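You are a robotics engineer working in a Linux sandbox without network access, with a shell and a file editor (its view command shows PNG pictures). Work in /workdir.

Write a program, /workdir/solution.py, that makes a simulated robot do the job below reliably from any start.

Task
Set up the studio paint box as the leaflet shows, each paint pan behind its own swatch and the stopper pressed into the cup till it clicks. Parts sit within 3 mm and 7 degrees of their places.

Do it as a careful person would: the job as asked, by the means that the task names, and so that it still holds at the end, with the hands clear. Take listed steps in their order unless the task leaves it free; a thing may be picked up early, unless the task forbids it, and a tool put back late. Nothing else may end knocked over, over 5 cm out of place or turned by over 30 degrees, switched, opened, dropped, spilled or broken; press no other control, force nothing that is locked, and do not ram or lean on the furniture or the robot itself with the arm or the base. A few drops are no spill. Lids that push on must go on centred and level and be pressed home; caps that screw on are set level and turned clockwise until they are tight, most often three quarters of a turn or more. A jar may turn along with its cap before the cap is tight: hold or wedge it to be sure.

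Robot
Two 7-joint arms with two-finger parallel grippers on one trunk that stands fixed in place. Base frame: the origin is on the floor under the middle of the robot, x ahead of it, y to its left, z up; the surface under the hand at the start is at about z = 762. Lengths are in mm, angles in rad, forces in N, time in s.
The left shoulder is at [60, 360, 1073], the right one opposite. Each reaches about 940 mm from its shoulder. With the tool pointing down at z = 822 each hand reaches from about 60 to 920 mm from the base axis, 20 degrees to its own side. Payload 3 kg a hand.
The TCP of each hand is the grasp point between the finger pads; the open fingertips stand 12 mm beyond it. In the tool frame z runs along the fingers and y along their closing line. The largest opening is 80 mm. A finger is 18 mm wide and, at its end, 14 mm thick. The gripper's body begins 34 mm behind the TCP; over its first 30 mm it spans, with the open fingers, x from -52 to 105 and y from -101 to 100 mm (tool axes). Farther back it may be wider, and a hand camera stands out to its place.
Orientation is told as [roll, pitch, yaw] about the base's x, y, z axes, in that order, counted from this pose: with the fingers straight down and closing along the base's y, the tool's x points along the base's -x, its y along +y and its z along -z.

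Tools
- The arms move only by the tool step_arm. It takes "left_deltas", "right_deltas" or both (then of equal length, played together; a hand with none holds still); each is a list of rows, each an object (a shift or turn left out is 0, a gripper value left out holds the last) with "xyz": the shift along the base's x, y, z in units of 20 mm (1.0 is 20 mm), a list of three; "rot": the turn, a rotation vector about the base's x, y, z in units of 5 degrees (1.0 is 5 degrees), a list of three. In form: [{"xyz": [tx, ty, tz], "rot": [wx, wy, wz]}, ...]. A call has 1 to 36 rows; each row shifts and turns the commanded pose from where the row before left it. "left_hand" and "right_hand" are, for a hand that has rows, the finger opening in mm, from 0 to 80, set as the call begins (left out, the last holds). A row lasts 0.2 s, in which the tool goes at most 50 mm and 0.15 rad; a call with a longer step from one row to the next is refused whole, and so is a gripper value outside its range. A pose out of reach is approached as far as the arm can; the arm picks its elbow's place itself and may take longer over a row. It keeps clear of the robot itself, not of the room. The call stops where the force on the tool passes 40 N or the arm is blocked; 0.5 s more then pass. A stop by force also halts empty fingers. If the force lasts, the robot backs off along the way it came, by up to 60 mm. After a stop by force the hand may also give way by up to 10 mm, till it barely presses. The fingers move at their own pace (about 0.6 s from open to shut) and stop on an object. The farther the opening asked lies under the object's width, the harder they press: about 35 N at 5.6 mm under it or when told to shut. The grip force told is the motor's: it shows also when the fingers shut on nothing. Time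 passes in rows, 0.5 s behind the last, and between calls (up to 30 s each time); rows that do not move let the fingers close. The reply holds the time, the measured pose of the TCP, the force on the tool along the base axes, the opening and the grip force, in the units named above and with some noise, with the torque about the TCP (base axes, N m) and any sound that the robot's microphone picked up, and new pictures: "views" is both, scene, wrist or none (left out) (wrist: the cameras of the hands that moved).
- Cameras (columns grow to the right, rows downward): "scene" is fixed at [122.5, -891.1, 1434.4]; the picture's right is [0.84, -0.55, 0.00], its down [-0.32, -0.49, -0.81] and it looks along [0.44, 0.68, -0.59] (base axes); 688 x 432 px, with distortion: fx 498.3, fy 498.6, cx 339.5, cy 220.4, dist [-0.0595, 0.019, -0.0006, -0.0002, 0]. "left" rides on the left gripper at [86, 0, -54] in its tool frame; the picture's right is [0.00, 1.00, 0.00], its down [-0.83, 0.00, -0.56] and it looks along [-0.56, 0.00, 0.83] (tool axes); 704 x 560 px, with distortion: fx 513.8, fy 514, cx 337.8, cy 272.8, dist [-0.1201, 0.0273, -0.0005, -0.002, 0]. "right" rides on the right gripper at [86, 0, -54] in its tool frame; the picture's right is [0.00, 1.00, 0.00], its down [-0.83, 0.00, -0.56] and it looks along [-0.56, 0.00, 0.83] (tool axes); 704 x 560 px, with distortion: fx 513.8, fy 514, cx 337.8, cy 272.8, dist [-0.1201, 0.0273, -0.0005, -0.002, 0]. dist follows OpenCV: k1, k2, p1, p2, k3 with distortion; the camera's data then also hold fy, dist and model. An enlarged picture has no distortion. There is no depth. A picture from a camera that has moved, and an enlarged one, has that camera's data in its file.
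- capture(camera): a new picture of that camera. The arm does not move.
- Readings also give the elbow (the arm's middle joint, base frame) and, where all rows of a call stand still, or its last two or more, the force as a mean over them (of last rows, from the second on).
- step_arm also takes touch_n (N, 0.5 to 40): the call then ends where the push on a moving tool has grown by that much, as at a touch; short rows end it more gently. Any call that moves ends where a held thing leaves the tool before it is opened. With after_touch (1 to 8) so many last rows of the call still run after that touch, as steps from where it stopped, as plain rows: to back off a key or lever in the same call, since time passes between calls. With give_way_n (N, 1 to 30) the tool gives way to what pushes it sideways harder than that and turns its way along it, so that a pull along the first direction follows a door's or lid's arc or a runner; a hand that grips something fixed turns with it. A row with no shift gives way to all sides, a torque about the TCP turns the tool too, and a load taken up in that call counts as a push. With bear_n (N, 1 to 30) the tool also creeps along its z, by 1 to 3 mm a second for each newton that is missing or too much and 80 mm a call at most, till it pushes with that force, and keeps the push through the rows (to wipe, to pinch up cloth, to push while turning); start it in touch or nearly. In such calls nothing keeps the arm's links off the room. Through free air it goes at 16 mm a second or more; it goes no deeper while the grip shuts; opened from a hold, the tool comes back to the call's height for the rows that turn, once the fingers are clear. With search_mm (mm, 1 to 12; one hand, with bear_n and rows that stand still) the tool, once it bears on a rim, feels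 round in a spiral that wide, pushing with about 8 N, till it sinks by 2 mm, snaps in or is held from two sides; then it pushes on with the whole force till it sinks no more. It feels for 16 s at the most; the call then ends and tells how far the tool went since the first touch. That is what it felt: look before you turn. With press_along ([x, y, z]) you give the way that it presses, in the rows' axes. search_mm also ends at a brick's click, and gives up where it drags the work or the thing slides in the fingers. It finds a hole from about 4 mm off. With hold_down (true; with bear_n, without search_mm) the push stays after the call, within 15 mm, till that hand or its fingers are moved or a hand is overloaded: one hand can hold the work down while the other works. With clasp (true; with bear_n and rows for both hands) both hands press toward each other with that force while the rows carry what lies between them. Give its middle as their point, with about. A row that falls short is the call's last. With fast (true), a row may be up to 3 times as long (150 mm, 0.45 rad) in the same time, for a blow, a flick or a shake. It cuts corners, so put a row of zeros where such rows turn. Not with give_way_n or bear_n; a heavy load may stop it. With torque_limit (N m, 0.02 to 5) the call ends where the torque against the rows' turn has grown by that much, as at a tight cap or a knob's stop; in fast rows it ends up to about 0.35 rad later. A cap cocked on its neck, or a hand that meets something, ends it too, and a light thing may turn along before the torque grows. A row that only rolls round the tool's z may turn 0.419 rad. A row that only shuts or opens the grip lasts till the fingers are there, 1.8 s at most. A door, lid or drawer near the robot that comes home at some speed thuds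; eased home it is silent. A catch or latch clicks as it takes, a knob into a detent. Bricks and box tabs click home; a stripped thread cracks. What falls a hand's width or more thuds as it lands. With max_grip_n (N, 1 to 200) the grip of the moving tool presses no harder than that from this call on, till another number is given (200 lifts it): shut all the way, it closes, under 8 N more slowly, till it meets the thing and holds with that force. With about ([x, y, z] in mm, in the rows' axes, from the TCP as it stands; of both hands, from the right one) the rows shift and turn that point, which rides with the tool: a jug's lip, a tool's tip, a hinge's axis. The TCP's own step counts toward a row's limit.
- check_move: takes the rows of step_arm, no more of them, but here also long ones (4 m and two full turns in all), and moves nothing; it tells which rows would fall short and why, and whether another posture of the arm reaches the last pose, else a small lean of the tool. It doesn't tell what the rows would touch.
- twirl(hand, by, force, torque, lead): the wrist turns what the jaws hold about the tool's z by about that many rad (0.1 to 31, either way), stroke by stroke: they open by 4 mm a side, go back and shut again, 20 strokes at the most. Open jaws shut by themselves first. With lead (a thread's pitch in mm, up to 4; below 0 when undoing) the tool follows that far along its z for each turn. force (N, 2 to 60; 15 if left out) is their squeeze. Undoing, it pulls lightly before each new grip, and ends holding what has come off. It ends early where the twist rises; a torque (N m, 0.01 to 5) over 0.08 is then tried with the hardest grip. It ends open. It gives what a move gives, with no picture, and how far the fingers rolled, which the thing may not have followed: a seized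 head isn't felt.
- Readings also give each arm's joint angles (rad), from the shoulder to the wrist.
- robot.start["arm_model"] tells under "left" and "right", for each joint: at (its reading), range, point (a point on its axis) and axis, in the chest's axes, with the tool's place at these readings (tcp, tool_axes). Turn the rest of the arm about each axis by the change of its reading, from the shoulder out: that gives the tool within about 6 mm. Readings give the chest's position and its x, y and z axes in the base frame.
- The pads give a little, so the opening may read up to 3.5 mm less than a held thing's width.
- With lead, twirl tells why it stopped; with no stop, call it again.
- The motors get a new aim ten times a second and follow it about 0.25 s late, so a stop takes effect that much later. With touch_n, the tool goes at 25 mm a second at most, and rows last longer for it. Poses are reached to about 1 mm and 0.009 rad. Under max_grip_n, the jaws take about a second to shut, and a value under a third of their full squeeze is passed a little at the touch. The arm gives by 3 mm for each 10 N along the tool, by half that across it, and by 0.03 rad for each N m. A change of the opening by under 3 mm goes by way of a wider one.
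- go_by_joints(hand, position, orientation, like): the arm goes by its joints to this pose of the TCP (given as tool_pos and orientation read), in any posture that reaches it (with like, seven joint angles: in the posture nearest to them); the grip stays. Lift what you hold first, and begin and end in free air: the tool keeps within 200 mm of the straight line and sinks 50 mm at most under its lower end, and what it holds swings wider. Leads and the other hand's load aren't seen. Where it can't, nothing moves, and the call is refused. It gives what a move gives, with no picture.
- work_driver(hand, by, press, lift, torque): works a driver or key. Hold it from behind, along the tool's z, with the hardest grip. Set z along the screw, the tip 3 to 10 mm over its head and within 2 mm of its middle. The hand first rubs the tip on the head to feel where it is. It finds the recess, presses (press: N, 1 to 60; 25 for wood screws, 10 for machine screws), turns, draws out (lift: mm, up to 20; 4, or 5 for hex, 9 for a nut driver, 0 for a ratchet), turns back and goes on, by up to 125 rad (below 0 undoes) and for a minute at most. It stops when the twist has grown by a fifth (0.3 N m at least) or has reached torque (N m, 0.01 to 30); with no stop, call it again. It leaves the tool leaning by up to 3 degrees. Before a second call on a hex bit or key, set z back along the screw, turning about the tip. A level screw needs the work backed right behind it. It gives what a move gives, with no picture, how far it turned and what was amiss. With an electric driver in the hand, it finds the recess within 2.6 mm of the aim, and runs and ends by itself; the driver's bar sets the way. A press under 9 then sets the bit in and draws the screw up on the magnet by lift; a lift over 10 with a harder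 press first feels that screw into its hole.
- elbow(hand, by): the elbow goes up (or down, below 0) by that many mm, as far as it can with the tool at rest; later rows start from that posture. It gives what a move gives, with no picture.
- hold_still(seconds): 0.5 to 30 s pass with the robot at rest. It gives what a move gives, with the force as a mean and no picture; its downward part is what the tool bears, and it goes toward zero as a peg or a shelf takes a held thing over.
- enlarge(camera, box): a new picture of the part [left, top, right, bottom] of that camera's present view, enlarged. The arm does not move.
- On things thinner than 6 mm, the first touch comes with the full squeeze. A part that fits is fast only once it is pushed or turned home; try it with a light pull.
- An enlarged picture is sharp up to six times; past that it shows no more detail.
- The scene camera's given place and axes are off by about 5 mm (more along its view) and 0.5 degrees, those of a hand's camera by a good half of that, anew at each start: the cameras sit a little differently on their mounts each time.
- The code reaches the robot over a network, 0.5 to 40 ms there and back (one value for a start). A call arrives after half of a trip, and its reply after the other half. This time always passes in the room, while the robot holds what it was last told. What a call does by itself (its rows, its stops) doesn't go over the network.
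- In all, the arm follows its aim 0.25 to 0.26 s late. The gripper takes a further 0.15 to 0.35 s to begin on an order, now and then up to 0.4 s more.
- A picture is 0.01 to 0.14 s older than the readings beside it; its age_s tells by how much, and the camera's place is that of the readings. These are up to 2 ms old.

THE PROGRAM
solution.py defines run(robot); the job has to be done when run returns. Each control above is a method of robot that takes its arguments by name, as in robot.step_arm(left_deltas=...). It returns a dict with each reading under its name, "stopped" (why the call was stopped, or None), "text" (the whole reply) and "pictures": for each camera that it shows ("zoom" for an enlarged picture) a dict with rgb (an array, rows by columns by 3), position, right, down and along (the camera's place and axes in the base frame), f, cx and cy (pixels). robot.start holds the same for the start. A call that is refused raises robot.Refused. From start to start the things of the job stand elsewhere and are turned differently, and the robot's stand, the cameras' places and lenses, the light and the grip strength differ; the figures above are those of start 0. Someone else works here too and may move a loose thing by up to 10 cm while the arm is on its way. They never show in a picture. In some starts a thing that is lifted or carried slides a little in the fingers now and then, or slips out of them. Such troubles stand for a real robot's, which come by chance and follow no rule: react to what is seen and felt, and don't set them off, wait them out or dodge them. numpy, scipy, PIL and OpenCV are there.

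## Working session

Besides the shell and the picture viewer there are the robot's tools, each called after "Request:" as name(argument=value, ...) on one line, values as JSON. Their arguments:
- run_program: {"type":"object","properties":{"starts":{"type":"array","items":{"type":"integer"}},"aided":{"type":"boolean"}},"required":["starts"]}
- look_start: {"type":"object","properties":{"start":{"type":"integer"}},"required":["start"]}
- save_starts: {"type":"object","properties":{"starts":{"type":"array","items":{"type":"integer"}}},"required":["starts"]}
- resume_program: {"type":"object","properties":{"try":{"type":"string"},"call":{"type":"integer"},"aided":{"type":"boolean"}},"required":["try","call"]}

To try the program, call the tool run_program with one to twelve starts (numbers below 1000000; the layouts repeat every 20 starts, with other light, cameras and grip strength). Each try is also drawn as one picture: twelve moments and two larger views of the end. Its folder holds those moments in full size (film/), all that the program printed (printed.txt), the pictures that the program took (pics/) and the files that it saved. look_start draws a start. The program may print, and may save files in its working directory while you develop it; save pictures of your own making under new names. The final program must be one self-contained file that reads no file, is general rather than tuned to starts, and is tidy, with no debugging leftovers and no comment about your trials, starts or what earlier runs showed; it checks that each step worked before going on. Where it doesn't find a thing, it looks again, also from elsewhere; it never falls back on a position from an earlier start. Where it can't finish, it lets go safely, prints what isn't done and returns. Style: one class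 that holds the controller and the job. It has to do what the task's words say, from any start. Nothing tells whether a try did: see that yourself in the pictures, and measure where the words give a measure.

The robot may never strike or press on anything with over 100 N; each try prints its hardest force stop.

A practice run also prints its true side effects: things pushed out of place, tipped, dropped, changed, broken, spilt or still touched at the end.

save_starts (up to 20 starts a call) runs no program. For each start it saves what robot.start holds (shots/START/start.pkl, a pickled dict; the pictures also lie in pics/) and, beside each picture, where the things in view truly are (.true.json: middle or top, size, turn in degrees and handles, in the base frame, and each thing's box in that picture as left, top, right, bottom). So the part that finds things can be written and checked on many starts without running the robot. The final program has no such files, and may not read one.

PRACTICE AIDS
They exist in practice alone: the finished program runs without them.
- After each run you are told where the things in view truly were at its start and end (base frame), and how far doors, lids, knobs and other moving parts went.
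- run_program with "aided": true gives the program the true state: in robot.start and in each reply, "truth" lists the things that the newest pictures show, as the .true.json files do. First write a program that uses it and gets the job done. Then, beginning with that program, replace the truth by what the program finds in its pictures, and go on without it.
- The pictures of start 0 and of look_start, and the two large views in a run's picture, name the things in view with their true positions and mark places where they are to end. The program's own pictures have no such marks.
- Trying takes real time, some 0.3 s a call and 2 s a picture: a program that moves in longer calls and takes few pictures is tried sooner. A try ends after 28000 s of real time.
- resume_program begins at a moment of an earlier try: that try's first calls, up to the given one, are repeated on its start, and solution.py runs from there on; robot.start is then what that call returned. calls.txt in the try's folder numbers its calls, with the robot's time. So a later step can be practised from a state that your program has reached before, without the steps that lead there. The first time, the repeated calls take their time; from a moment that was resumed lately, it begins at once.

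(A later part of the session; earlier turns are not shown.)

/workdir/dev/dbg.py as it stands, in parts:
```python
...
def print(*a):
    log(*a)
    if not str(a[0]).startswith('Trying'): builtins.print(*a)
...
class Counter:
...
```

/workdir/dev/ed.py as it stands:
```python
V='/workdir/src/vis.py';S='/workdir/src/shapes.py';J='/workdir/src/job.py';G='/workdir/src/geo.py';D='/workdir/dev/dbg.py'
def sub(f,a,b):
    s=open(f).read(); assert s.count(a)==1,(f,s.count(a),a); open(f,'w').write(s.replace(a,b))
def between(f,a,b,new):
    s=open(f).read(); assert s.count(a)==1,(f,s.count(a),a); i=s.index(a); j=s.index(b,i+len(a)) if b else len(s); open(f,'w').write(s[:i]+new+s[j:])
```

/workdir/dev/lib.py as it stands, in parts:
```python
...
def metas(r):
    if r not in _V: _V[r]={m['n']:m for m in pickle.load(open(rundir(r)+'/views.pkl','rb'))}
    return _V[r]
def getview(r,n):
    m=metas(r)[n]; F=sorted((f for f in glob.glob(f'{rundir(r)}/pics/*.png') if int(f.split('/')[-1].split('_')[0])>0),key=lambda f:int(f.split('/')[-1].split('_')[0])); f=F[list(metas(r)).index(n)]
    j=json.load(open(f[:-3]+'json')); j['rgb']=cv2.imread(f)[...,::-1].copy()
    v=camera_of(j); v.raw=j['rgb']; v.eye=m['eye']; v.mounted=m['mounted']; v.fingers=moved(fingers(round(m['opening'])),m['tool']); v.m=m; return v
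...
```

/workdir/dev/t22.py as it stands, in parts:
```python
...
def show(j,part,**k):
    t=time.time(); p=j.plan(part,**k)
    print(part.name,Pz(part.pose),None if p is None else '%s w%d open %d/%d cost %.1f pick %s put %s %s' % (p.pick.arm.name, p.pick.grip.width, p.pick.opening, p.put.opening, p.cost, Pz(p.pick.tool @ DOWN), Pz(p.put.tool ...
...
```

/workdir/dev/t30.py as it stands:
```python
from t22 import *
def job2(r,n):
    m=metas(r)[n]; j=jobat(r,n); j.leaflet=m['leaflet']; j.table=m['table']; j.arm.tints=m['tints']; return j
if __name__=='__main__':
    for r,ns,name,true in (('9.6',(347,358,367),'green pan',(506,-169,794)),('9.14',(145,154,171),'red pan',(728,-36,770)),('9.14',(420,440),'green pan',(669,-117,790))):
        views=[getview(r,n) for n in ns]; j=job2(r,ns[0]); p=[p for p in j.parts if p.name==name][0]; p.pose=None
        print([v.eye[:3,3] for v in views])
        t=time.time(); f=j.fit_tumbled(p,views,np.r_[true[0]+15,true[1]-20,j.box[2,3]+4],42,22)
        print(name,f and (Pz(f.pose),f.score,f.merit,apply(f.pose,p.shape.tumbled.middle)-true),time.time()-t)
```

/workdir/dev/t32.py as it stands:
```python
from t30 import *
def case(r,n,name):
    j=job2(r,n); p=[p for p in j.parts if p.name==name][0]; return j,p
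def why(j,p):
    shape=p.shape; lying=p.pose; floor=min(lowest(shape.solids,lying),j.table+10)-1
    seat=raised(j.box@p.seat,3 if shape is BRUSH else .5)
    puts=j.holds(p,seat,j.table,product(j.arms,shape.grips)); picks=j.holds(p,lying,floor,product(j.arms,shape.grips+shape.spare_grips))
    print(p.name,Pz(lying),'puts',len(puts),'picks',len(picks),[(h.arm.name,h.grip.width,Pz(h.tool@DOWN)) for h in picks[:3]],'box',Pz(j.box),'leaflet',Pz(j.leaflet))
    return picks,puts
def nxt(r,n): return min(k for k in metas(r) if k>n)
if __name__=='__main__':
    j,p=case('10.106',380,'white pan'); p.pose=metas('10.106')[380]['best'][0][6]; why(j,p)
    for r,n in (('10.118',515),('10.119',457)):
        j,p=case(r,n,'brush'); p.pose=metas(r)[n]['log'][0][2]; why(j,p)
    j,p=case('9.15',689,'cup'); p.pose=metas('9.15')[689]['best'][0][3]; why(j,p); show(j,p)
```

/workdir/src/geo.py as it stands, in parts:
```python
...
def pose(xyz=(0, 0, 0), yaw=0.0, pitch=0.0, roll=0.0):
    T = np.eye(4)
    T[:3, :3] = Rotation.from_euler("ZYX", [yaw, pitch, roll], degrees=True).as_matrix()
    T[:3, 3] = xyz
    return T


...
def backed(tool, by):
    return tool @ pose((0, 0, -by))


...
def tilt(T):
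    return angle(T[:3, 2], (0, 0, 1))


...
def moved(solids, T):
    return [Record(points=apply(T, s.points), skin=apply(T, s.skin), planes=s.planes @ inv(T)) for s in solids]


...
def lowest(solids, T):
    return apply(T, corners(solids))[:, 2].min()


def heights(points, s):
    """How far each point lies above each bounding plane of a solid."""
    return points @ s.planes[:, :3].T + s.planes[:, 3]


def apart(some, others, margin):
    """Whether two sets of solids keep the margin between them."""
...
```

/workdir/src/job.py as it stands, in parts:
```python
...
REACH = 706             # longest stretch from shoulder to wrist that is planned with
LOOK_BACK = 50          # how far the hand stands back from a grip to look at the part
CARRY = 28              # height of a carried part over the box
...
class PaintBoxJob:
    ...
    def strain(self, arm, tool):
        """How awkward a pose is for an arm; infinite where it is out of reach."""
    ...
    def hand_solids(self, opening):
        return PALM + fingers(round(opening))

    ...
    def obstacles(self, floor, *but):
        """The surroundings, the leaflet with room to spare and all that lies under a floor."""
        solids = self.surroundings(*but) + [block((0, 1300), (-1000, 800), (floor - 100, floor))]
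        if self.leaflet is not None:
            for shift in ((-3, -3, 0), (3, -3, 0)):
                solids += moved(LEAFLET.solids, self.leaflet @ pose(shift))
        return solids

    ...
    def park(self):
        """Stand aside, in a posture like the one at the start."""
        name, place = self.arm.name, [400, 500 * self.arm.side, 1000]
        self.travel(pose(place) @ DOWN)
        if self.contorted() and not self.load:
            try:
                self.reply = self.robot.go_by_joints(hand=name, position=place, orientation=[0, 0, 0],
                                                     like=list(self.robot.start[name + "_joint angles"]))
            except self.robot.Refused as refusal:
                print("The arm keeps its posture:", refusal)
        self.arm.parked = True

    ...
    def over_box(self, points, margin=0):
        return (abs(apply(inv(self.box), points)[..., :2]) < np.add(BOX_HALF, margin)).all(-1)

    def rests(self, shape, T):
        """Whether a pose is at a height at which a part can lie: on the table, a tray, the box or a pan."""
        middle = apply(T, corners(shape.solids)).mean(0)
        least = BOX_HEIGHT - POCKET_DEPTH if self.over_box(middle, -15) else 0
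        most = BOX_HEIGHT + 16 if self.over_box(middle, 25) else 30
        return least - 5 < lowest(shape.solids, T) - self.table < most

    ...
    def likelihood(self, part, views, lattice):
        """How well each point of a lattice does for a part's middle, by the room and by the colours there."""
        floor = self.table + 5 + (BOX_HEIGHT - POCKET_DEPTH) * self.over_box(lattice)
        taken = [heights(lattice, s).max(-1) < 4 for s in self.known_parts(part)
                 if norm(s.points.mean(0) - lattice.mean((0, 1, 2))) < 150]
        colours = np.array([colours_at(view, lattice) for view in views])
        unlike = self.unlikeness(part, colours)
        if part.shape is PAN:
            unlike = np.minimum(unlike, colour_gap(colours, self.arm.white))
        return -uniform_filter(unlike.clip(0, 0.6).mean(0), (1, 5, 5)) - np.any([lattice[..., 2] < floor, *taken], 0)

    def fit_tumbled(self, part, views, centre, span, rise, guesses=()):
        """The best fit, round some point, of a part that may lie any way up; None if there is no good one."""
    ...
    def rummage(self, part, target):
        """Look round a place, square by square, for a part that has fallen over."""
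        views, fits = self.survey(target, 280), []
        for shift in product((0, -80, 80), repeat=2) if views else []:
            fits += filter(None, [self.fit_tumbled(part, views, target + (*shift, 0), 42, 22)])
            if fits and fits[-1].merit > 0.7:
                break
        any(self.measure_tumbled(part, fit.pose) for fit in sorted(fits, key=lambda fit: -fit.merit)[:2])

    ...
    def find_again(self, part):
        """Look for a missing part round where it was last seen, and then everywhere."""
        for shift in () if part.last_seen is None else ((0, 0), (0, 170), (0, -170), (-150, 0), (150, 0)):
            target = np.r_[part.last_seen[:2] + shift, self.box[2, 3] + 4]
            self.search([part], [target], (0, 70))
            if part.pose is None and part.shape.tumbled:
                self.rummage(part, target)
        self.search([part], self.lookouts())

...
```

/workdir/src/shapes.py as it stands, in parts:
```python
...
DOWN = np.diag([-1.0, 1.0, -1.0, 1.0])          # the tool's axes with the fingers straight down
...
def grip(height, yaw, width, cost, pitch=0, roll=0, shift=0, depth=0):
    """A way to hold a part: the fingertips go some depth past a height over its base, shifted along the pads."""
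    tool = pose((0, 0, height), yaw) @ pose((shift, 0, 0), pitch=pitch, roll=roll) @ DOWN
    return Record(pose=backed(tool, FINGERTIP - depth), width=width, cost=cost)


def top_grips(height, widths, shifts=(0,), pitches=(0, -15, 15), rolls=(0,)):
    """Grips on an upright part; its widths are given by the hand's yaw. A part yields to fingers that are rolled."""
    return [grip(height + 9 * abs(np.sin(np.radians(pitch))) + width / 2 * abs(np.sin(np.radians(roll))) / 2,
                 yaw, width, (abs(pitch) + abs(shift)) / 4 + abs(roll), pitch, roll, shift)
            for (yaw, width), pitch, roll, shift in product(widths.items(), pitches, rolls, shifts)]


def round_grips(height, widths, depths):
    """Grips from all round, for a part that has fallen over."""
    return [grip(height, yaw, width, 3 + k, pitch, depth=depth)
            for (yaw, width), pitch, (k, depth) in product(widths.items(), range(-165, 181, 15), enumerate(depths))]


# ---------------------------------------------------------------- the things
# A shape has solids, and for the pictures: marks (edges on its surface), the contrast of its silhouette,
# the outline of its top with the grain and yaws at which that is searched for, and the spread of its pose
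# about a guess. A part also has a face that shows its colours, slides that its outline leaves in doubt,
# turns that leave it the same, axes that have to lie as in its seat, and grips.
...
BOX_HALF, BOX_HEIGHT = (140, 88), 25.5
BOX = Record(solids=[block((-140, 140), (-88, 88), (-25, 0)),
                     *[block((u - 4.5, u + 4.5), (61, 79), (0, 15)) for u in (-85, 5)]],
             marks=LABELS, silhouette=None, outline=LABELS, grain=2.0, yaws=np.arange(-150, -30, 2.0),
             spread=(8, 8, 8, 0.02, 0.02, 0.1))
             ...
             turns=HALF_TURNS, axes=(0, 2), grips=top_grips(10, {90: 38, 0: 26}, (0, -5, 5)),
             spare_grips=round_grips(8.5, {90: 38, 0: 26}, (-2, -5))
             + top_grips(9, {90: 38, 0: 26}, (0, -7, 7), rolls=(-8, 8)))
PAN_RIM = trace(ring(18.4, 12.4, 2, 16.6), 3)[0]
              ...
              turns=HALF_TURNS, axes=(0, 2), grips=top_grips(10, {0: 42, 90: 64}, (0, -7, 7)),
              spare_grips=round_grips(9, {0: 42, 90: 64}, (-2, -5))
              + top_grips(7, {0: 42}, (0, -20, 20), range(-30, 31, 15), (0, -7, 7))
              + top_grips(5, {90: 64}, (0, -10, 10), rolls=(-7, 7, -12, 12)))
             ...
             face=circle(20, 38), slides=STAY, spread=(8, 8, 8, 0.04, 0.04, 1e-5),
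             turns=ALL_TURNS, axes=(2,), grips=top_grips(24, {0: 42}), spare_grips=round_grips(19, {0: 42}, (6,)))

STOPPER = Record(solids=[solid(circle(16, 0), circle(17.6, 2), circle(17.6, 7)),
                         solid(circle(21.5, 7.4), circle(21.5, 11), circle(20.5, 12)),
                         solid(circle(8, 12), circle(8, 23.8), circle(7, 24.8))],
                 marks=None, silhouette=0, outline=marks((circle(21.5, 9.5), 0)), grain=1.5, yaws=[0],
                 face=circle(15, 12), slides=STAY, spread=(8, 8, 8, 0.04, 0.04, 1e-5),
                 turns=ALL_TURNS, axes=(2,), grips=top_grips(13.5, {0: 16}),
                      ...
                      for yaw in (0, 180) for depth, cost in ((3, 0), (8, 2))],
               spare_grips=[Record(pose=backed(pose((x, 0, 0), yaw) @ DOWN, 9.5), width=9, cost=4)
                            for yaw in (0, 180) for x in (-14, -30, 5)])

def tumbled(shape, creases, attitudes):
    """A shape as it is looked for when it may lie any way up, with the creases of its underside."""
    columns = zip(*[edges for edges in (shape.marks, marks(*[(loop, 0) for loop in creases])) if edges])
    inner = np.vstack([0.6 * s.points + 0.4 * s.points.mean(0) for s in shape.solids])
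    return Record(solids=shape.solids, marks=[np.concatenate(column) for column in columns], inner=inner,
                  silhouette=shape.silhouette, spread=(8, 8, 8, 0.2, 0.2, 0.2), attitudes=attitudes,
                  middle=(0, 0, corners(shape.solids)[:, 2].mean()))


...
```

```bash
cd /workdir/dev; cat > t33.py <<'EOF'
from t32 import *
from collections import Counter
def blockers(j,p,grips):
    lying=p.pose; floor=min(lowest(p.shape.solids,lying),j.table+10)-1
    named=[(q.name,moved(q.shape.solids,q.pose)) for q in j.parts if q is not p and q.pose is not None]+[('box',moved(BOX.solids,j.box)),('leaflet',j.obstacles(floor,*j.parts)[4:]),('floor',j.obstacles(floor,*j.parts)[3:4])]
    C=Counter()
    for arm,g,t in product(j.arms,grips,p.shape.turns):
        tool=lying@t@g.pose
        if tool[2,2]>-.6: continue
        if j.strain(arm,tool)==np.inf: C[arm.name,'strain']+=1; continue
        b=tuple(n for n,s in named if not all(apart(moved(j.hand_solids(g.width+5),backed(tool,by)),s,.7) for by in (0,15,30,50)))
        C[arm.name,g.width,round(tilt(tool@DOWN)/10)*10,b]+=1
    for k,v in sorted(C.items(),key=str)[:14]: print('  ',k,v)
if __name__=='__main__':
    j,p=case('10.106',380,'white pan'); p.pose=metas('10.106')[380]['best'][0][6]; blockers(j,p,p.shape.grips+p.shape.spare_grips)
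    print();j,p=case('10.119',457,'brush'); p.pose=metas('10.119')[457]['log'][0][2]; blockers(j,p,p.shape.grips+p.shape.spare_grips)
    print();j,p=case('9.15',689,'cup'); p.pose=metas('9.15')[689]['best'][0][3]; blockers(j,p,p.shape.grips+p.shape.spare_grips)
EOF
python t33.py
```

```text
   ('left', 'strain') 20
   ('left', 38, 20, ('red pan', 'pink pan')) 2
   ('left', 38, 30, ('red pan', 'pink pan')) 1
   ('left', 38, 30, ('red pan',)) 1
   ('left', 38, 40, ('red pan', 'box')) 1
   ('left', 38, 40, ('red pan', 'pink pan', 'box')) 1
   ('left', 38, 50, ('red pan', 'box', 'floor')) 1
   ('left', 38, 50, ('red pan', 'pink pan', 'teal pan', 'box', 'floor')) 1
   ('right', 'strain') 14
   ('right', 38, 20, ('red pan', 'pink pan')) 2
   ('right', 38, 30, ('pink pan',)) 1
   ('right', 38, 30, ('red pan', 'pink pan')) 2
   ('right', 38, 30, ('red pan',)) 1
   ('right', 38, 40, ('pink pan', 'box')) 1

   ('left', 'strain') 81
   ('left', 9, 0, ('box',)) 3
   ('left', 9, 0, ('yellow pan', 'box')) 9
   ('left', 9, 0, ('yellow pan', 'orange pan', 'box')) 3
   ('left', 9, 10, ('box', 'leaflet')) 2
   ('left', 9, 10, ('box',)) 2
   ('left', 9, 10, ('yellow pan', 'box')) 6
   ('left', 9, 10, ('yellow pan', 'box', 'leaflet')) 6
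   ('left', 9, 10, ('yellow pan', 'orange pan', 'box')) 2
   ('left', 9, 10, ('yellow pan', 'orange pan', 'box', 'leaflet')) 1
   ('left', 9, 20, ('box',)) 3
   ('left', 9, 20, ('yellow pan', 'box')) 5
   ('left', 9, 20, ('yellow pan', 'orange pan', 'box')) 2
   ('left', 9, 20, ('yellow pan', 'orange pan', 'teal pan', 'box')) 1

   ('left', 'strain') 74
   ('left', 42, 20, ('dish', 'box')) 2
   ('left', 42, 30, ('dish', 'box')) 2
   ('left', 42, 30, ('dish', 'box', 'floor')) 4
   ('left', 42, 40, ('dish', 'box', 'floor')) 2
   ('left', 42, 50, ('dish', 'box')) 2
   ('left', 42, 50, ('dish', 'box', 'floor')) 3
   ('left', 42, 50, ('purple pan', 'blue pan', 'dish', 'box', 'floor')) 1
   ('right', 'strain') 37
   ('right', 42, 0, ('dish', 'box')) 2
   ('right', 42, 10, ('dish', 'box')) 4
   ('right', 42, 20, ('dish', 'box')) 11
   ('right', 42, 30, ('blue pan', 'dish', 'box', 'floor')) 1
   ('right', 42, 30, ('dish', 'box')) 6
```

```bash
cd /workdir/dev; cat > e44.py <<'EOF'
from ed import *
sub(G, '''            for (yaw, width), pitch, (k, depth) in product(widths.items(), range(-165, 181, 15), enumerate(depths))]
''', '''            for (yaw, width), pitch, (k, depth) in product(widths.items(), range(-165, 181, 15), enumerate(depths))]


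def flat_grips(height, yaws):
    """Grips on the top and the base of a part that lies on its side."""
    return [grip(height / 2, yaw, height, 8, roll=roll, depth=-4) for yaw, roll in product(yaws, (-90, 90))]
''')
sub(S, '''spare_grips=round_grips(8.5, {90: 38, 0: 26}, (-2, -5))
''', '''spare_grips=round_grips(8.5, {90: 38, 0: 26}, (-2, -5)) + flat_grips(17, range(0, 180, 15))
''')
sub(S, '''spare_grips=round_grips(9, {0: 42, 90: 64}, (-2, -5))
''', '''spare_grips=round_grips(9, {0: 42, 90: 64}, (-2, -5)) + flat_grips(18, range(0, 180, 15))
''')
sub(S, '''grips=top_grips(24, {0: 42}), spare_grips=round_grips(19, {0: 42}, (6,)))''', '''grips=top_grips(24, {0: 42}),
             spare_grips=round_grips(19, {0: 42}, (6,)) + flat_grips(38, [0]))''')
between(S, '''               spare_grips=[Record(pose=backed(pose((x, 0, 0)''', '''

def tumbled(''', '''               spare_grips=[grip(height + abs(pitch) / 7, yaw, 9, 3 + abs(x + 14) / 20 + abs(pitch) / 10, pitch,
                                 shift=-x if yaw else x)
                            for yaw, x, pitch, height in product((0, 180), range(-78, 35, 16), (0, -35, 35), (-3.7, -2))])
''')
sub(J, "most = BOX_HEIGHT + 16 if self.over_box(middle, 25) else 30", "most = BOX_HEIGHT + (32 if shape is STOPPER else 16) if self.over_box(middle, 25) else 30")
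sub(J, "on the table, a tray, the box or a pan.", "on the table, a tray, the box or a part in it.")
sub(J, "target + (*shift, 0), 42, 22)", "target + (*shift, 0), 42, 28)")
sub(J, "target = np.r_[part.last_seen[:2] + shift, self.box[2, 3] + 4]", "target = np.r_[part.last_seen[:2] + shift, self.box[2, 3] + 10]")
sub(J, "heights(lattice, s).max(-1) < 4 for s", "heights(lattice, s).max(-1) < 2 for s")
sub(J, '''        """Stand aside, in a posture like the one at the start."""''', '''        """Stand aside, with the elbow up."""''')
sub(J, '''                self.reply = self.robot.go_by_joints(hand=name, position=place, orientation=[0, 0, 0],
                                                     like=list(self.robot.start[name + "_joint angles"]))''', '''                self.reply = self.robot.go_by_joints(hand=name, position=place, orientation=[0, 0, 0], like=ELBOW_UP)''')
sub(J, '''LOOK_BACK = 50 ''', '''ELBOW_UP = [-0.4, -0.45, 0, 2.7, 0, 0.9, -0.4]      # joint angles of an arm that stands aside
LOOK_BACK = 50 ''')
EOF
python e44.py; cat > t34.py <<'EOF'
from t32 import *
j,p=case('10.106',380,'white pan'); p.pose=metas('10.106')[380]['best'][0][6]; show(j,p)
for r,n in (('10.118',515),('10.119',457)):
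    j,p=case(r,n,'brush'); p.pose=metas(r)[n]['log'][0][2]; show(j,p)
j,p=case('9.15',689,'cup'); p.pose=metas('9.15')[689]['best'][0][3]; show(j,p)
for r,ns,c in (('10.103',(473,475,477),(651.5,-287.9)),('10.110',(550,552,554),(720.3,-335.1))):
    views=[getview(r,n) for n in ns]; j,p=case(r,ns[0],'stopper')
    t=time.time(); f=j.fit_tumbled(p,views,np.r_[c,j.box[2,3]+10],42,28)
    print(f and (Pz(f.pose),f.score,f.merit,f.share),Pz(j.box@p.seat),time.time()-t)
EOF
python t34.py; grep -h "shut" /workdir/runs/010_start1{18,19,09,03}/log.txt | sed -E 's/.*(left|right) \[/\1 /; s/[],]//g' | awk '{print $1, int($4*5+($4<0?-0.5:0.5))/5}' | sort | uniq -c | tr '\n' ';'
```

```text
white pan (549.3 -146.7 804.6 y2.8 t87.8) None 0.5s
brush (766.2 -119.9 766.5 y-91.3 t0.0) None 0.2s
brush (701.3 -26.1 790.2 y-99.6 t0.0) None 0.7s
cup (545.1 -343.5 781.1 y-90.3 t90.0) None 0.2s
None (652.8 -286.6 807.4 y-89.9 t1.1) 6.453598976135254
None (719.3 -334.3 807.7 y-93.7 t0.1) 6.1132378578186035
      3 left 0;      8 left 0.2;      1 left 0.6;      5 right -0.2;      1 right -0.6;      2 right -0.8;      2 right -2.2;     11 right 0;     15 right 0.2;     24 right 0.4;     12 right 0.6;      4 right 0.8;Traceback (most recent call last):
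  File "/workdir/dev/e44.py", line 2, in <module>
    sub(G, '''            for (yaw, width), pitch, (k, depth) in product(widths.items(), range(-165, 181, 15), enumerate(depths))]
    ~~~^^^^^^^^^^^^^^^^^^^^^^^^^^^^^^^^^^^^^^^^^^^^^^^^^^^^^^^^^^^^^^^^^^^^^^^^^^^^^^^^^^^^^^^^^^^^^^^^^^^^^^^^^^^^^^^^^^^^^^^^^^^
    ''', '''            for (yaw, width), pitch, (k, depth) in product(widths.items(), range(-165, 181, 15), enumerate(depths))]
    ^^^^^^^^^^^^^^^^^^^^^^^^^^^^^^^^^^^^^^^^^^^^^^^^^^^^^^^^^^^^^^^^^^^^^^^^^^^^^^^^^^^^^^^^^^^^^^^^^^^^^^^^^^^^^^^^^^^^^^^^^^^^
    ...<4 lines>...
        return [grip(height / 2, yaw, height, 8, roll=roll, depth=-4) for yaw, roll in product(yaws, (-90, 90))]
        ^^^^^^^^^^^^^^^^^^^^^^^^^^^^^^^^^^^^^^^^^^^^^^^^^^^^^^^^^^^^^^^^^^^^^^^^^^^^^^^^^^^^^^^^^^^^^^^^^^^^^^^^
    ''')
    ^^^^
  File "/workdir/dev/ed.py", line 3, in sub
    s=open(f).read(); assert s.count(a)==1,(f,s.count(a),a); open(f,'w').write(s.replace(a,b))
                             ^^^^^^^^^^^^^
AssertionError: ('/workdir/src/geo.py', 0, '            for (yaw, width), pitch, (k, depth) in product(widths.items(), range(-165, 181, 15), enumerate(depths))]\n')
```

```bash
cd /workdir; ls; ls dev | head -100; wc -l src/*.py; cat dev/e44.py
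```

```text
dev
pics
runs
shots
solution.py
src
start0
ba.py
base.py
build.sh
dbg.py
drop.py
e1.py
e2.py
e3.py
e40.py
e41.py
e42.py
e43.py
e44.py
ed.py
geo.py
lib.py
out
sec.sh
sh.py
src_run008
src_run009
t1.py
t10.py
t11.py
t12.py
t13.py
t14.py
t15.py
t16.py
t17.py
t18.py
t19.py
t2.py
t20.py
t21.py
t22.py
t23.py
t24.py
t25.py
t3.py
t30.py
t31.py
t32.py
t33.py
t34.py
t4.py
t5.py
t6.py
t7.py
t8.py
t9.py
v.py
vis.py
  172 src/geo.py
  828 src/job.py
  158 src/shapes.py
  221 src/vis.py
 1379 total
from ed import *
sub(G, '''            for (yaw, width), pitch, (k, depth) in product(widths.items(), range(-165, 181, 15), enumerate(depths))]
''', '''            for (yaw, width), pitch, (k, depth) in product(widths.items(), range(-165, 181, 15), enumerate(depths))]


def flat_grips(height, yaws):
    """Grips on the top and the base of a part that lies on its side."""
    return [grip(height / 2, yaw, height, 8, roll=roll, depth=-4) for yaw, roll in product(yaws, (-90, 90))]
''')
sub(S, '''spare_grips=round_grips(8.5, {90: 38, 0: 26}, (-2, -5))
''', '''spare_grips=round_grips(8.5, {90: 38, 0: 26}, (-2, -5)) + flat_grips(17, range(0, 180, 15))
''')
sub(S, '''spare_grips=round_grips(9, {0: 42, 90: 64}, (-2, -5))
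''', '''spare_grips=round_grips(9, {0: 42, 90: 64}, (-2, -5)) + flat_grips(18, range(0, 180, 15))
''')
sub(S, '''grips=top_grips(24, {0: 42}), spare_grips=round_grips(19, {0: 42}, (6,)))''', '''grips=top_grips(24, {0: 42}),
             spare_grips=round_grips(19, {0: 42}, (6,)) + flat_grips(38, [0]))''')
between(S, '''               spare_grips=[Record(pose=backed(pose((x, 0, 0)''', '''

def tumbled(''', '''               spare_grips=[grip(height + abs(pitch) / 7, yaw, 9, 3 + abs(x + 14) / 20 + abs(pitch) / 10, pitch,
                                 shift=-x if yaw else x)
                            for yaw, x, pitch, height in product((0, 180), range(-78, 35, 16), (0, -35, 35), (-3.7, -2))])
''')
sub(J, "most = BOX_HEIGHT + 16 if self.over_box(middle, 25) else 30", "most = BOX_HEIGHT + (32 if shape is STOPPER else 16) if self.over_box(middle, 25) else 30")
sub(J, "on the table, a tray, the box or a pan.", "on the table, a tray, the box or a part in it.")
sub(J, "target + (*shift, 0), 42, 22)", "target + (*shift, 0), 42, 28)")
sub(J, "target = np.r_[part.last_seen[:2] + shift, self.box[2, 3] + 4]", "target = np.r_[part.last_seen[:2] + shift, self.box[2, 3] + 10]")
sub(J, "heights(lattice, s).max(-1) < 4 for s", "heights(lattice, s).max(-1) < 2 for s")
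sub(J, '''        """Stand aside, in a posture like the one at the start."""''', '''        """Stand aside, with the elbow up."""''')
sub(J, '''                self.reply = self.robot.go_by_joints(hand=name, position=place, orientation=[0, 0, 0],
                                                     like=list(self.robot.start[name + "_joint angles"]))''', '''                self.reply = self.robot.go_by_joints(hand=name, position=place, orientation=[0, 0, 0], like=ELBOW_UP)''')
sub(J, '''LOOK_BACK = 50 ''', '''ELBOW_UP = [-0.4, -0.45, 0, 2.7, 0, 0.9, -0.4]      # joint angles of an arm that stands aside
LOOK_BACK = 50 ''')
```

```bash
cd /workdir; cat src/geo.py src/shapes.py
```

```text
"""Sets up the studio paint box: twelve pans, the dish, the cup, its stopper and the brush.

Things are found by fitting their edges to the hand cameras' pictures. Each part is measured before
it is picked and again in the fingers, lowered by touch, and looked at once more after it is let go.
"""
from functools import lru_cache
from itertools import product
from types import SimpleNamespace as Record

import cv2
import numpy as np
from numpy.linalg import inv, norm
from scipy import fft
from scipy.ndimage import gaussian_filter, uniform_filter
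from scipy.spatial import ConvexHull
from scipy.spatial.transform import Rotation


# ---------------------------------------------------------------- geometry
# Poses are 4 x 4 matrices. Lengths are in mm; yaw, pitch and roll are in degrees.

def pose(xyz=(0, 0, 0), yaw=0.0, pitch=0.0, roll=0.0):
    T = np.eye(4)
    T[:3, :3] = Rotation.from_euler("ZYX", [yaw, pitch, roll], degrees=True).as_matrix()
    T[:3, 3] = xyz
    return T


def nudge(x):
    """The pose of a shift x[:3] with a rotation vector x[3:6]."""
    T = pose(x[:3])
    T[:3, :3] = cv2.Rodrigues(np.asarray(x[3:6], float))[0]
    return T


def gap(A, B):
    """Shift and rotation vector, along the base's axes, that lead from pose A to pose B."""
    return np.r_[B[:3, 3] - A[:3, 3], Rotation.from_matrix(B[:3, :3] @ A[:3, :3].T).as_rotvec()]


def advanced(T, x):
    """T after a shift and a turn about its own origin, both along the base's axes."""
    T = T.copy()
    T[:3, :3] = nudge(x)[:3, :3] @ T[:3, :3]
    T[:3, 3] += x[:3]
    return T


def raised(T, by):
    return pose((0, 0, by)) @ T


def backed(tool, by):
    return tool @ pose((0, 0, -by))


def apply(T, points):
    return np.asarray(points, float) @ T[:3, :3].T + T[:3, 3]


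def heading(T):
    return np.degrees(np.arctan2(T[1, 0], T[0, 0]))


def angle(a, b):
    return np.degrees(np.arccos(np.clip(np.dot(a, b) / norm(a) / norm(b), -1, 1)))


def tilt(T):
    return angle(T[:3, 2], (0, 0, 1))


def distance(A, B):
    return norm(A[:3, 3] - B[:3, 3])


def alike(A, B):
    return (abs(A - B) < (0.2, 0.2, 0.2, 6)).all()


def ring(a, b, r, z, at=(0, 0)):
    """Rectangle with half sides a and b and corner radius r at height z, anticlockwise."""
    steps = 1 if r == 0 else 3 if r < 6 else 10
    loop = []
    for k, (sx, sy) in enumerate(((1, 1), (-1, 1), (-1, -1), (1, -1))):
        t = (k + np.linspace(0, 1, steps + 1)) * np.pi / 2
        loop.append(np.c_[sx * (a - r) + r * np.cos(t) + at[0],
                          sy * (b - r) + r * np.sin(t) + at[1], np.full(len(t), z)])
    return np.vstack(loop)


def circle(r, z, at=(0, 0)):
    t = np.linspace(0, 2 * np.pi, 40 if r > 6 else 20, endpoint=False)
    return np.c_[r * np.cos(t) + at[0], r * np.sin(t) + at[1], np.full(len(t), z)]


def trace(loop, step=1.2):
    """Evenly spaced points along a closed loop, and the loop's direction at each."""
    sides = np.roll(loop, -1, 0) - loop
    lengths = norm(sides, axis=1)
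    ends = np.cumsum(lengths)
    s = np.arange(step / 2, ends[-1], step)
    k = np.searchsorted(ends, s)
    along = sides[k] / lengths[k, None]
    return loop[k] + along * (s - ends[k] + lengths[k])[:, None], along


def marks(*loops):
    """Edge points, directions and contrasts of loops given as (loop, contrast)."""
    traced = [(*trace(loop), contrast) for loop, contrast in loops]
    return (np.vstack([points for points, _, _ in traced]), np.vstack([along for _, along, _ in traced]),
            np.concatenate([np.full(len(points), contrast) for points, _, contrast in traced]))


def solid(*loops):
    """The convex body round some loops: its corners, points along its edges and its bounding planes."""
    points = np.vstack(loops)
    hull = ConvexHull(points)
    edges = {tuple(sorted(pair)) for face in hull.simplices for pair in zip(face, np.roll(face, 1))}
    skin = np.vstack([np.linspace(points[i], points[j], min(int(norm(points[i] - points[j]) / 5) + 2, 60))
                      for i, j in edges])
    return Record(points=points[hull.vertices], skin=np.unique(skin.round(1), axis=0),
                  planes=np.unique(hull.equations.round(4), axis=0))


def block(x, y, z):
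    return solid([(a, b, c) for a in x for b in y for c in z])


def moved(solids, T):
    return [Record(points=apply(T, s.points), skin=apply(T, s.skin), planes=s.planes @ inv(T)) for s in solids]


def corners(solids):
    return np.vstack([s.points for s in solids])


def lowest(solids, T):
    return apply(T, corners(solids))[:, 2].min()


def heights(points, s):
    """How far each point lies above each bounding plane of a solid."""
    return points @ s.planes[:, :3].T + s.planes[:, 3]


def apart(some, others, margin):
    """Whether two sets of solids keep the margin between them."""
    bounds = np.array([(s.points.min(0), s.points.max(0)) for s in others]).reshape(-1, 2, 3)
    for a in some:
        near = ((bounds[:, 0] - margin < a.points.max(0)) & (bounds[:, 1] + margin > a.points.min(0))).all(1)
        for b in (others[k] for k in np.flatnonzero(near)):
            if heights(a.points, b).min(0).max() > margin:
                continue
            if min(heights(a.skin, b).max(1).min(), heights(b.skin, a).max(1).min()) < margin:
                return False
    return True


def hidden(points, eye, solids, margin):
    """Which points a solid, grown by the margin, hides from the eye."""
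    hid = np.zeros(len(points), bool)
    middle = points.mean(0) if len(points) else eye
    radius = norm(points - middle, axis=1).max(initial=0)
    for s in solids:
        if (np.minimum(heights(middle, s) - radius, heights(eye, s)) > margin).any():
            continue
        height = heights(points, s) - margin
        rate = (eye - points) @ s.planes[:, :3].T + 1e-9
        t = -height / rate
        hid |= np.where(rate < 0, t, 0).max(1).clip(0) < np.where(rate > 0, t, 1).min(1)
    return hid


# ---------------------------------------------------------------- the hand

DOWN = np.diag([-1.0, 1.0, -1.0, 1.0])          # the tool's axes with the fingers straight down
CAMERA_TILT = 34.18
MOUNT = pose((86, 0, -54), pitch=-CAMERA_TILT) @ pose(yaw=90)
FINGERTIP = 11.7                                # beyond the TCP
PALM = [solid(ring(20, 90, 0, -34), ring(22, 101, 0, -46), ring(28, 101, 0, -150)),
        block((20, 107), (-17, 17), (-105, -47)),
        block((-52, 0), (-18, 18), (-80, -44)),
        solid(ring(55, 55, 5, -105), ring(55, 55, 5, -260))]


@lru_cache(maxsize=None)
def fingers(opening):
    pad = ((0, FINGERTIP), (15, FINGERTIP), (17, -6), (0, -7))
    shank = ((5, -7), (17, -6), (26, -21), (26, -34), (8, -34))
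    return [solid([(x, side * (opening / 2 + y), z) for x in (-9.3, 9.3) for y, z in profile])
            for side in (-1, 1) for profile in (pad, shank)]


def grip(height, yaw, width, cost, pitch=0, roll=0, shift=0, depth=0):
    """A way to hold a part: the fingertips go some depth past a height over its base, shifted along the pads."""
    tool = pose((0, 0, height), yaw) @ pose((shift, 0, 0), pitch=pitch, roll=roll) @ DOWN
    return Record(pose=backed(tool, FINGERTIP - depth), width=width, cost=cost)


def top_grips(height, widths, shifts=(0,), pitches=(0, -15, 15), rolls=(0,)):
    """Grips on an upright part; its widths are given by the hand's yaw. A part yields to fingers that are rolled."""
    return [grip(height + 9 * abs(np.sin(np.radians(pitch))) + width / 2 * abs(np.sin(np.radians(roll))) / 2,
                 yaw, width, (abs(pitch) + abs(shift)) / 4 + abs(roll), pitch, roll, shift)
            for (yaw, width), pitch, roll, shift in product(widths.items(), pitches, rolls, shifts)]


def round_grips(height, widths, depths):
    """Grips from all round, for a part that has fallen over."""
    return [grip(height, yaw, width, 3 + k, pitch, depth=depth)
            for (yaw, width), pitch, (k, depth) in product(widths.items(), range(-165, 181, 15), enumerate(depths))]


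# ---------------------------------------------------------------- the things
# A shape has solids, and for the pictures: marks (edges on its surface), the contrast of its silhouette,
# the outline of its top with the grain and yaws at which that is searched for, and the spread of its pose
# about a guess. A part also has a face that shows its colours, slides that its outline leaves in doubt,
# turns that leave it the same, axes that have to lie as in its seat, and grips.

POCKET_DEPTH = 8
POCKETS = [(-116 + 31 * i, v) for v in (18, -46) for i in range(6)]
SWATCHES = [(u, v - 28.65) for u, v in POCKETS]
LABELS = marks(*[(ring(93, 9.5, 0, 0.4, (-38.5, v - 31.45)), -1) for v in (18, -46)],
               *[(ring(12.5, 5.6, 1, 0.4, at), 1) for at in SWATCHES[:-1]])
BOX_HALF, BOX_HEIGHT = (140, 88), 25.5
BOX = Record(solids=[block((-140, 140), (-88, 88), (-25, 0)),
                     *[block((u - 4.5, u + 4.5), (61, 79), (0, 15)) for u in (-85, 5)]],
             marks=LABELS, silhouette=None, outline=LABELS, grain=2.0, yaws=np.arange(-150, -30, 2.0),
             spread=(8, 8, 8, 0.02, 0.02, 0.1))

BOARD = apply(pose((0, 0, 8), roll=60), ring(210, 148.5, 0, 0, (0, 148.5)))
LEAFLET = Record(solids=[solid(BOARD, BOARD * (1, 1, 0))], marks=marks((BOARD, -1)), silhouette=None,
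                 spread=(8, 8, 0.3, 0.001, 0.001, 0.03))

STAY = [pose()]
HALF_TURNS = [pose(), pose(yaw=180)]
ALL_TURNS = [pose(yaw=yaw) for yaw in range(0, 360, 15)]

PAN = Record(solids=[solid(ring(17.4, 11.4, 1, 0), ring(19, 13, 2, 1.4), ring(19, 13, 2, 16.2), ring(18, 12, 1.5, 17))],
             marks=marks((ring(17.8, 11.8, 1.5, 17), 1)), silhouette=-1,
             outline=marks((ring(18.3, 12.3, 2, 17), 0)), grain=1.2, yaws=np.arange(0, 180, 6.0),
             face=circle(8, 17), slides=STAY, spread=(8, 8, 8, 0.04, 0.04, 0.15),
             turns=HALF_TURNS, axes=(0, 2), grips=top_grips(10, {90: 38, 0: 26}, (0, -5, 5)),
             spare_grips=round_grips(8.5, {90: 38, 0: 26}, (-2, -5))
             + top_grips(9, {90: 38, 0: 26}, (0, -7, 7), rolls=(-8, 8)))
PAN_RIM = trace(ring(18.4, 12.4, 2, 16.6), 3)[0]
PAN_PAINT = PAN_RIM * (0.83, 0.75, 1)
PAN_SEAM = PAN.marks[:2]
PAINT_LAYER = [block((-17.8, 17.8), (-11.8, 11.8), (16.9, 17))]
WHITE_PAN = Record(**{**vars(PAN), "marks": marks((ring(18.9, 12.9, 2, 16.3), -1))})

DISH_TOP = marks((ring(32, 21, 4, 18), -1), *[(ring(12.4, 16.4, 5.5, 17.8, (x, 0)), 1) for x in (-14.75, 14.75)])
DISH = Record(solids=[solid(ring(30.5, 19.5, 2.5, 0), ring(32, 21, 4, 1.5), ring(32, 21, 4, 18))],
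              marks=DISH_TOP, silhouette=-1, outline=DISH_TOP, grain=1.8, yaws=np.arange(0, 180, 5.0),
              face=ring(29.5, 19, 4, 18), slides=STAY, spread=(8, 8, 8, 0.04, 0.04, 0.15),
              turns=HALF_TURNS, axes=(0, 2), grips=top_grips(10, {0: 42, 90: 64}, (0, -7, 7)),
              spare_grips=round_grips(9, {0: 42, 90: 64}, (-2, -5))
              + top_grips(7, {0: 42}, (0, -20, 20), range(-30, 31, 15), (0, -7, 7))
              + top_grips(5, {90: 64}, (0, -10, 10), rolls=(-7, 7, -12, 12)))

CUP_RIM = marks((circle(21, 38), -1), (circle(18.8, 38), 1))
CUP = Record(solids=[solid(circle(19.8, 0), circle(21, 1.2), circle(21, 38))],
             marks=CUP_RIM, silhouette=-1, outline=CUP_RIM, grain=1.0, yaws=[0],
             face=circle(20, 38), slides=STAY, spread=(8, 8, 8, 0.04, 0.04, 1e-5),
             turns=ALL_TURNS, axes=(2,), grips=top_grips(24, {0: 42}), spare_grips=round_grips(19, {0: 42}, (6,)))

STOPPER = Record(solids=[solid(circle(16, 0), circle(17.6, 2), circle(17.6, 7)),
                         solid(circle(21.5, 7.4), circle(21.5, 11), circle(20.5, 12)),
                         solid(circle(8, 12), circle(8, 23.8), circle(7, 24.8))],
                 marks=None, silhouette=0, outline=marks((circle(21.5, 9.5), 0)), grain=1.5, yaws=[0],
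                 face=circle(15, 12), slides=STAY, spread=(8, 8, 8, 0.04, 0.04, 1e-5),
                 turns=ALL_TURNS, axes=(2,), grips=top_grips(13.5, {0: 16}),
                 spare_grips=round_grips(9.5, {0: 43}, (5,)) + round_grips(19.5, {0: 16}, (4,)))

BRUSH_PROFILE = [(-88, 2.8), (-80, 4.5), (42.3, 4.5), (64.3, 3.5), (70.5, 3.7), (88, 0.3)]
BRUSH_BANDS = [(x, tint) for xs, tint in (((-85, -60, -30, 0, 20, 39), (0.2, 0.28, 0.45)),
                                          ((46, 53, 61), (0.6, 0.6, 0.6)),
                                          ((68, 73, 78), (0.33, 0.21, 0.11))) for x in xs]
BRUSH = Record(solids=[solid(*[circle(r, x)[:, [2, 0, 1]] for x, r in BRUSH_PROFILE[a:b]])
                       for a, b in ((0, 3), (2, 4), (3, 6))],
               marks=None, silhouette=0,
               outline=marks((ring(64, 4.5, 0, 0), 0)), grain=1.8, yaws=np.arange(0, 180, 2.5),
               face=[(x, 0, 0) for x, _ in BRUSH_BANDS],
               slides=[turn @ pose((x, 0, 0)) for turn in HALF_TURNS for x in range(-20, 70, 2)],
               spread=(8, 4, 4, 1e-5, 0.03, 0.1),
               turns=[pose(roll=roll) for roll in range(-24, 25, 4)], axes=(0,),
               grips=[Record(pose=backed(pose((-14, 0, 0), yaw) @ DOWN, depth), width=9, cost=cost)
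                      for yaw in (0, 180) for depth, cost in ((3, 0), (8, 2))],
               spare_grips=[Record(pose=backed(pose((x, 0, 0), yaw) @ DOWN, 9.5), width=9, cost=4)
                            for yaw in (0, 180) for x in (-14, -30, 5)])


def tumbled(shape, creases, attitudes):
    """A shape as it is looked for when it may lie any way up, with the creases of its underside."""
    columns = zip(*[edges for edges in (shape.marks, marks(*[(loop, 0) for loop in creases])) if edges])
    inner = np.vstack([0.6 * s.points + 0.4 * s.points.mean(0) for s in shape.solids])
    return Record(solids=shape.solids, marks=[np.concatenate(column) for column in columns], inner=inner,
                  silhouette=shape.silhouette, spread=(8, 8, 8, 0.2, 0.2, 0.2), attitudes=attitudes,
                  middle=(0, 0, corners(shape.solids)[:, 2].mean()))


def has_fallen(shape, T):
    return shape.tumbled is not None and tilt(T) > 10


ROLLS = [pose(roll=roll) for roll in range(0, 181, 15)]
TUMBLES = ROLLS + [pose(pitch=pitch, roll=roll) for pitch in range(15, 180, 15) for roll in (0, 90)]
PAN.tumbled = tumbled(PAN, [ring(18.8, 12.8, 2, 1.2)], TUMBLES)
WHITE_PAN.tumbled = tumbled(WHITE_PAN, [ring(18.8, 12.8, 2, 1.2)], TUMBLES)
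DISH.tumbled = tumbled(DISH, [ring(31.8, 20.8, 4, 1.3)], TUMBLES)
CUP.tumbled = tumbled(CUP, [circle(20.8, 1)], ROLLS)
STOPPER.tumbled = tumbled(STOPPER, [circle(17.4, 1.8)], ROLLS)
BRUSH.tumbled = None

SHAPES = (PAN, WHITE_PAN, DISH, CUP, STOPPER, BRUSH)
UPRIGHT = (1, 1, 1, 0.05, 0.05, 1)      # shares of the spread for a part that is taken to stand level

PAINTS = ("yellow", "orange", "red", "pink", "purple", "blue", "teal", "green", "beige", "brown", "black", "white")


def parts_in_order():
    """The parts in the leaflet's order. A seat is a pose in the box's frame; a tint is a colour against white."""
    rows = [(paint + " pan", WHITE_PAN if paint == "white" else PAN, pose((u, v, -POCKET_DEPTH), 90), None)
            for paint, (u, v) in zip(PAINTS, POCKETS)]
    rows += [("dish", DISH, pose((98, -50, -POCKET_DEPTH)), (0.9, 0.9, 0.9)),
             ("cup", CUP, pose((98, 18, -POCKET_DEPTH)), (0.7, 0.7, 0.7)),
             ("stopper", STOPPER, pose((98, 18, 30.6 - POCKET_DEPTH)), (0.17, 0.38, 0.37)),
             ("brush", BRUSH, pose((-40, 70, 12.5)), [tint for _, tint in BRUSH_BANDS])]
    return [Record(name=name, shape=shape, seat=seat, tint=tint, pose=None, last_seen=None, home=False, tried=[])
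            for name, shape, seat, tint in rows]
```

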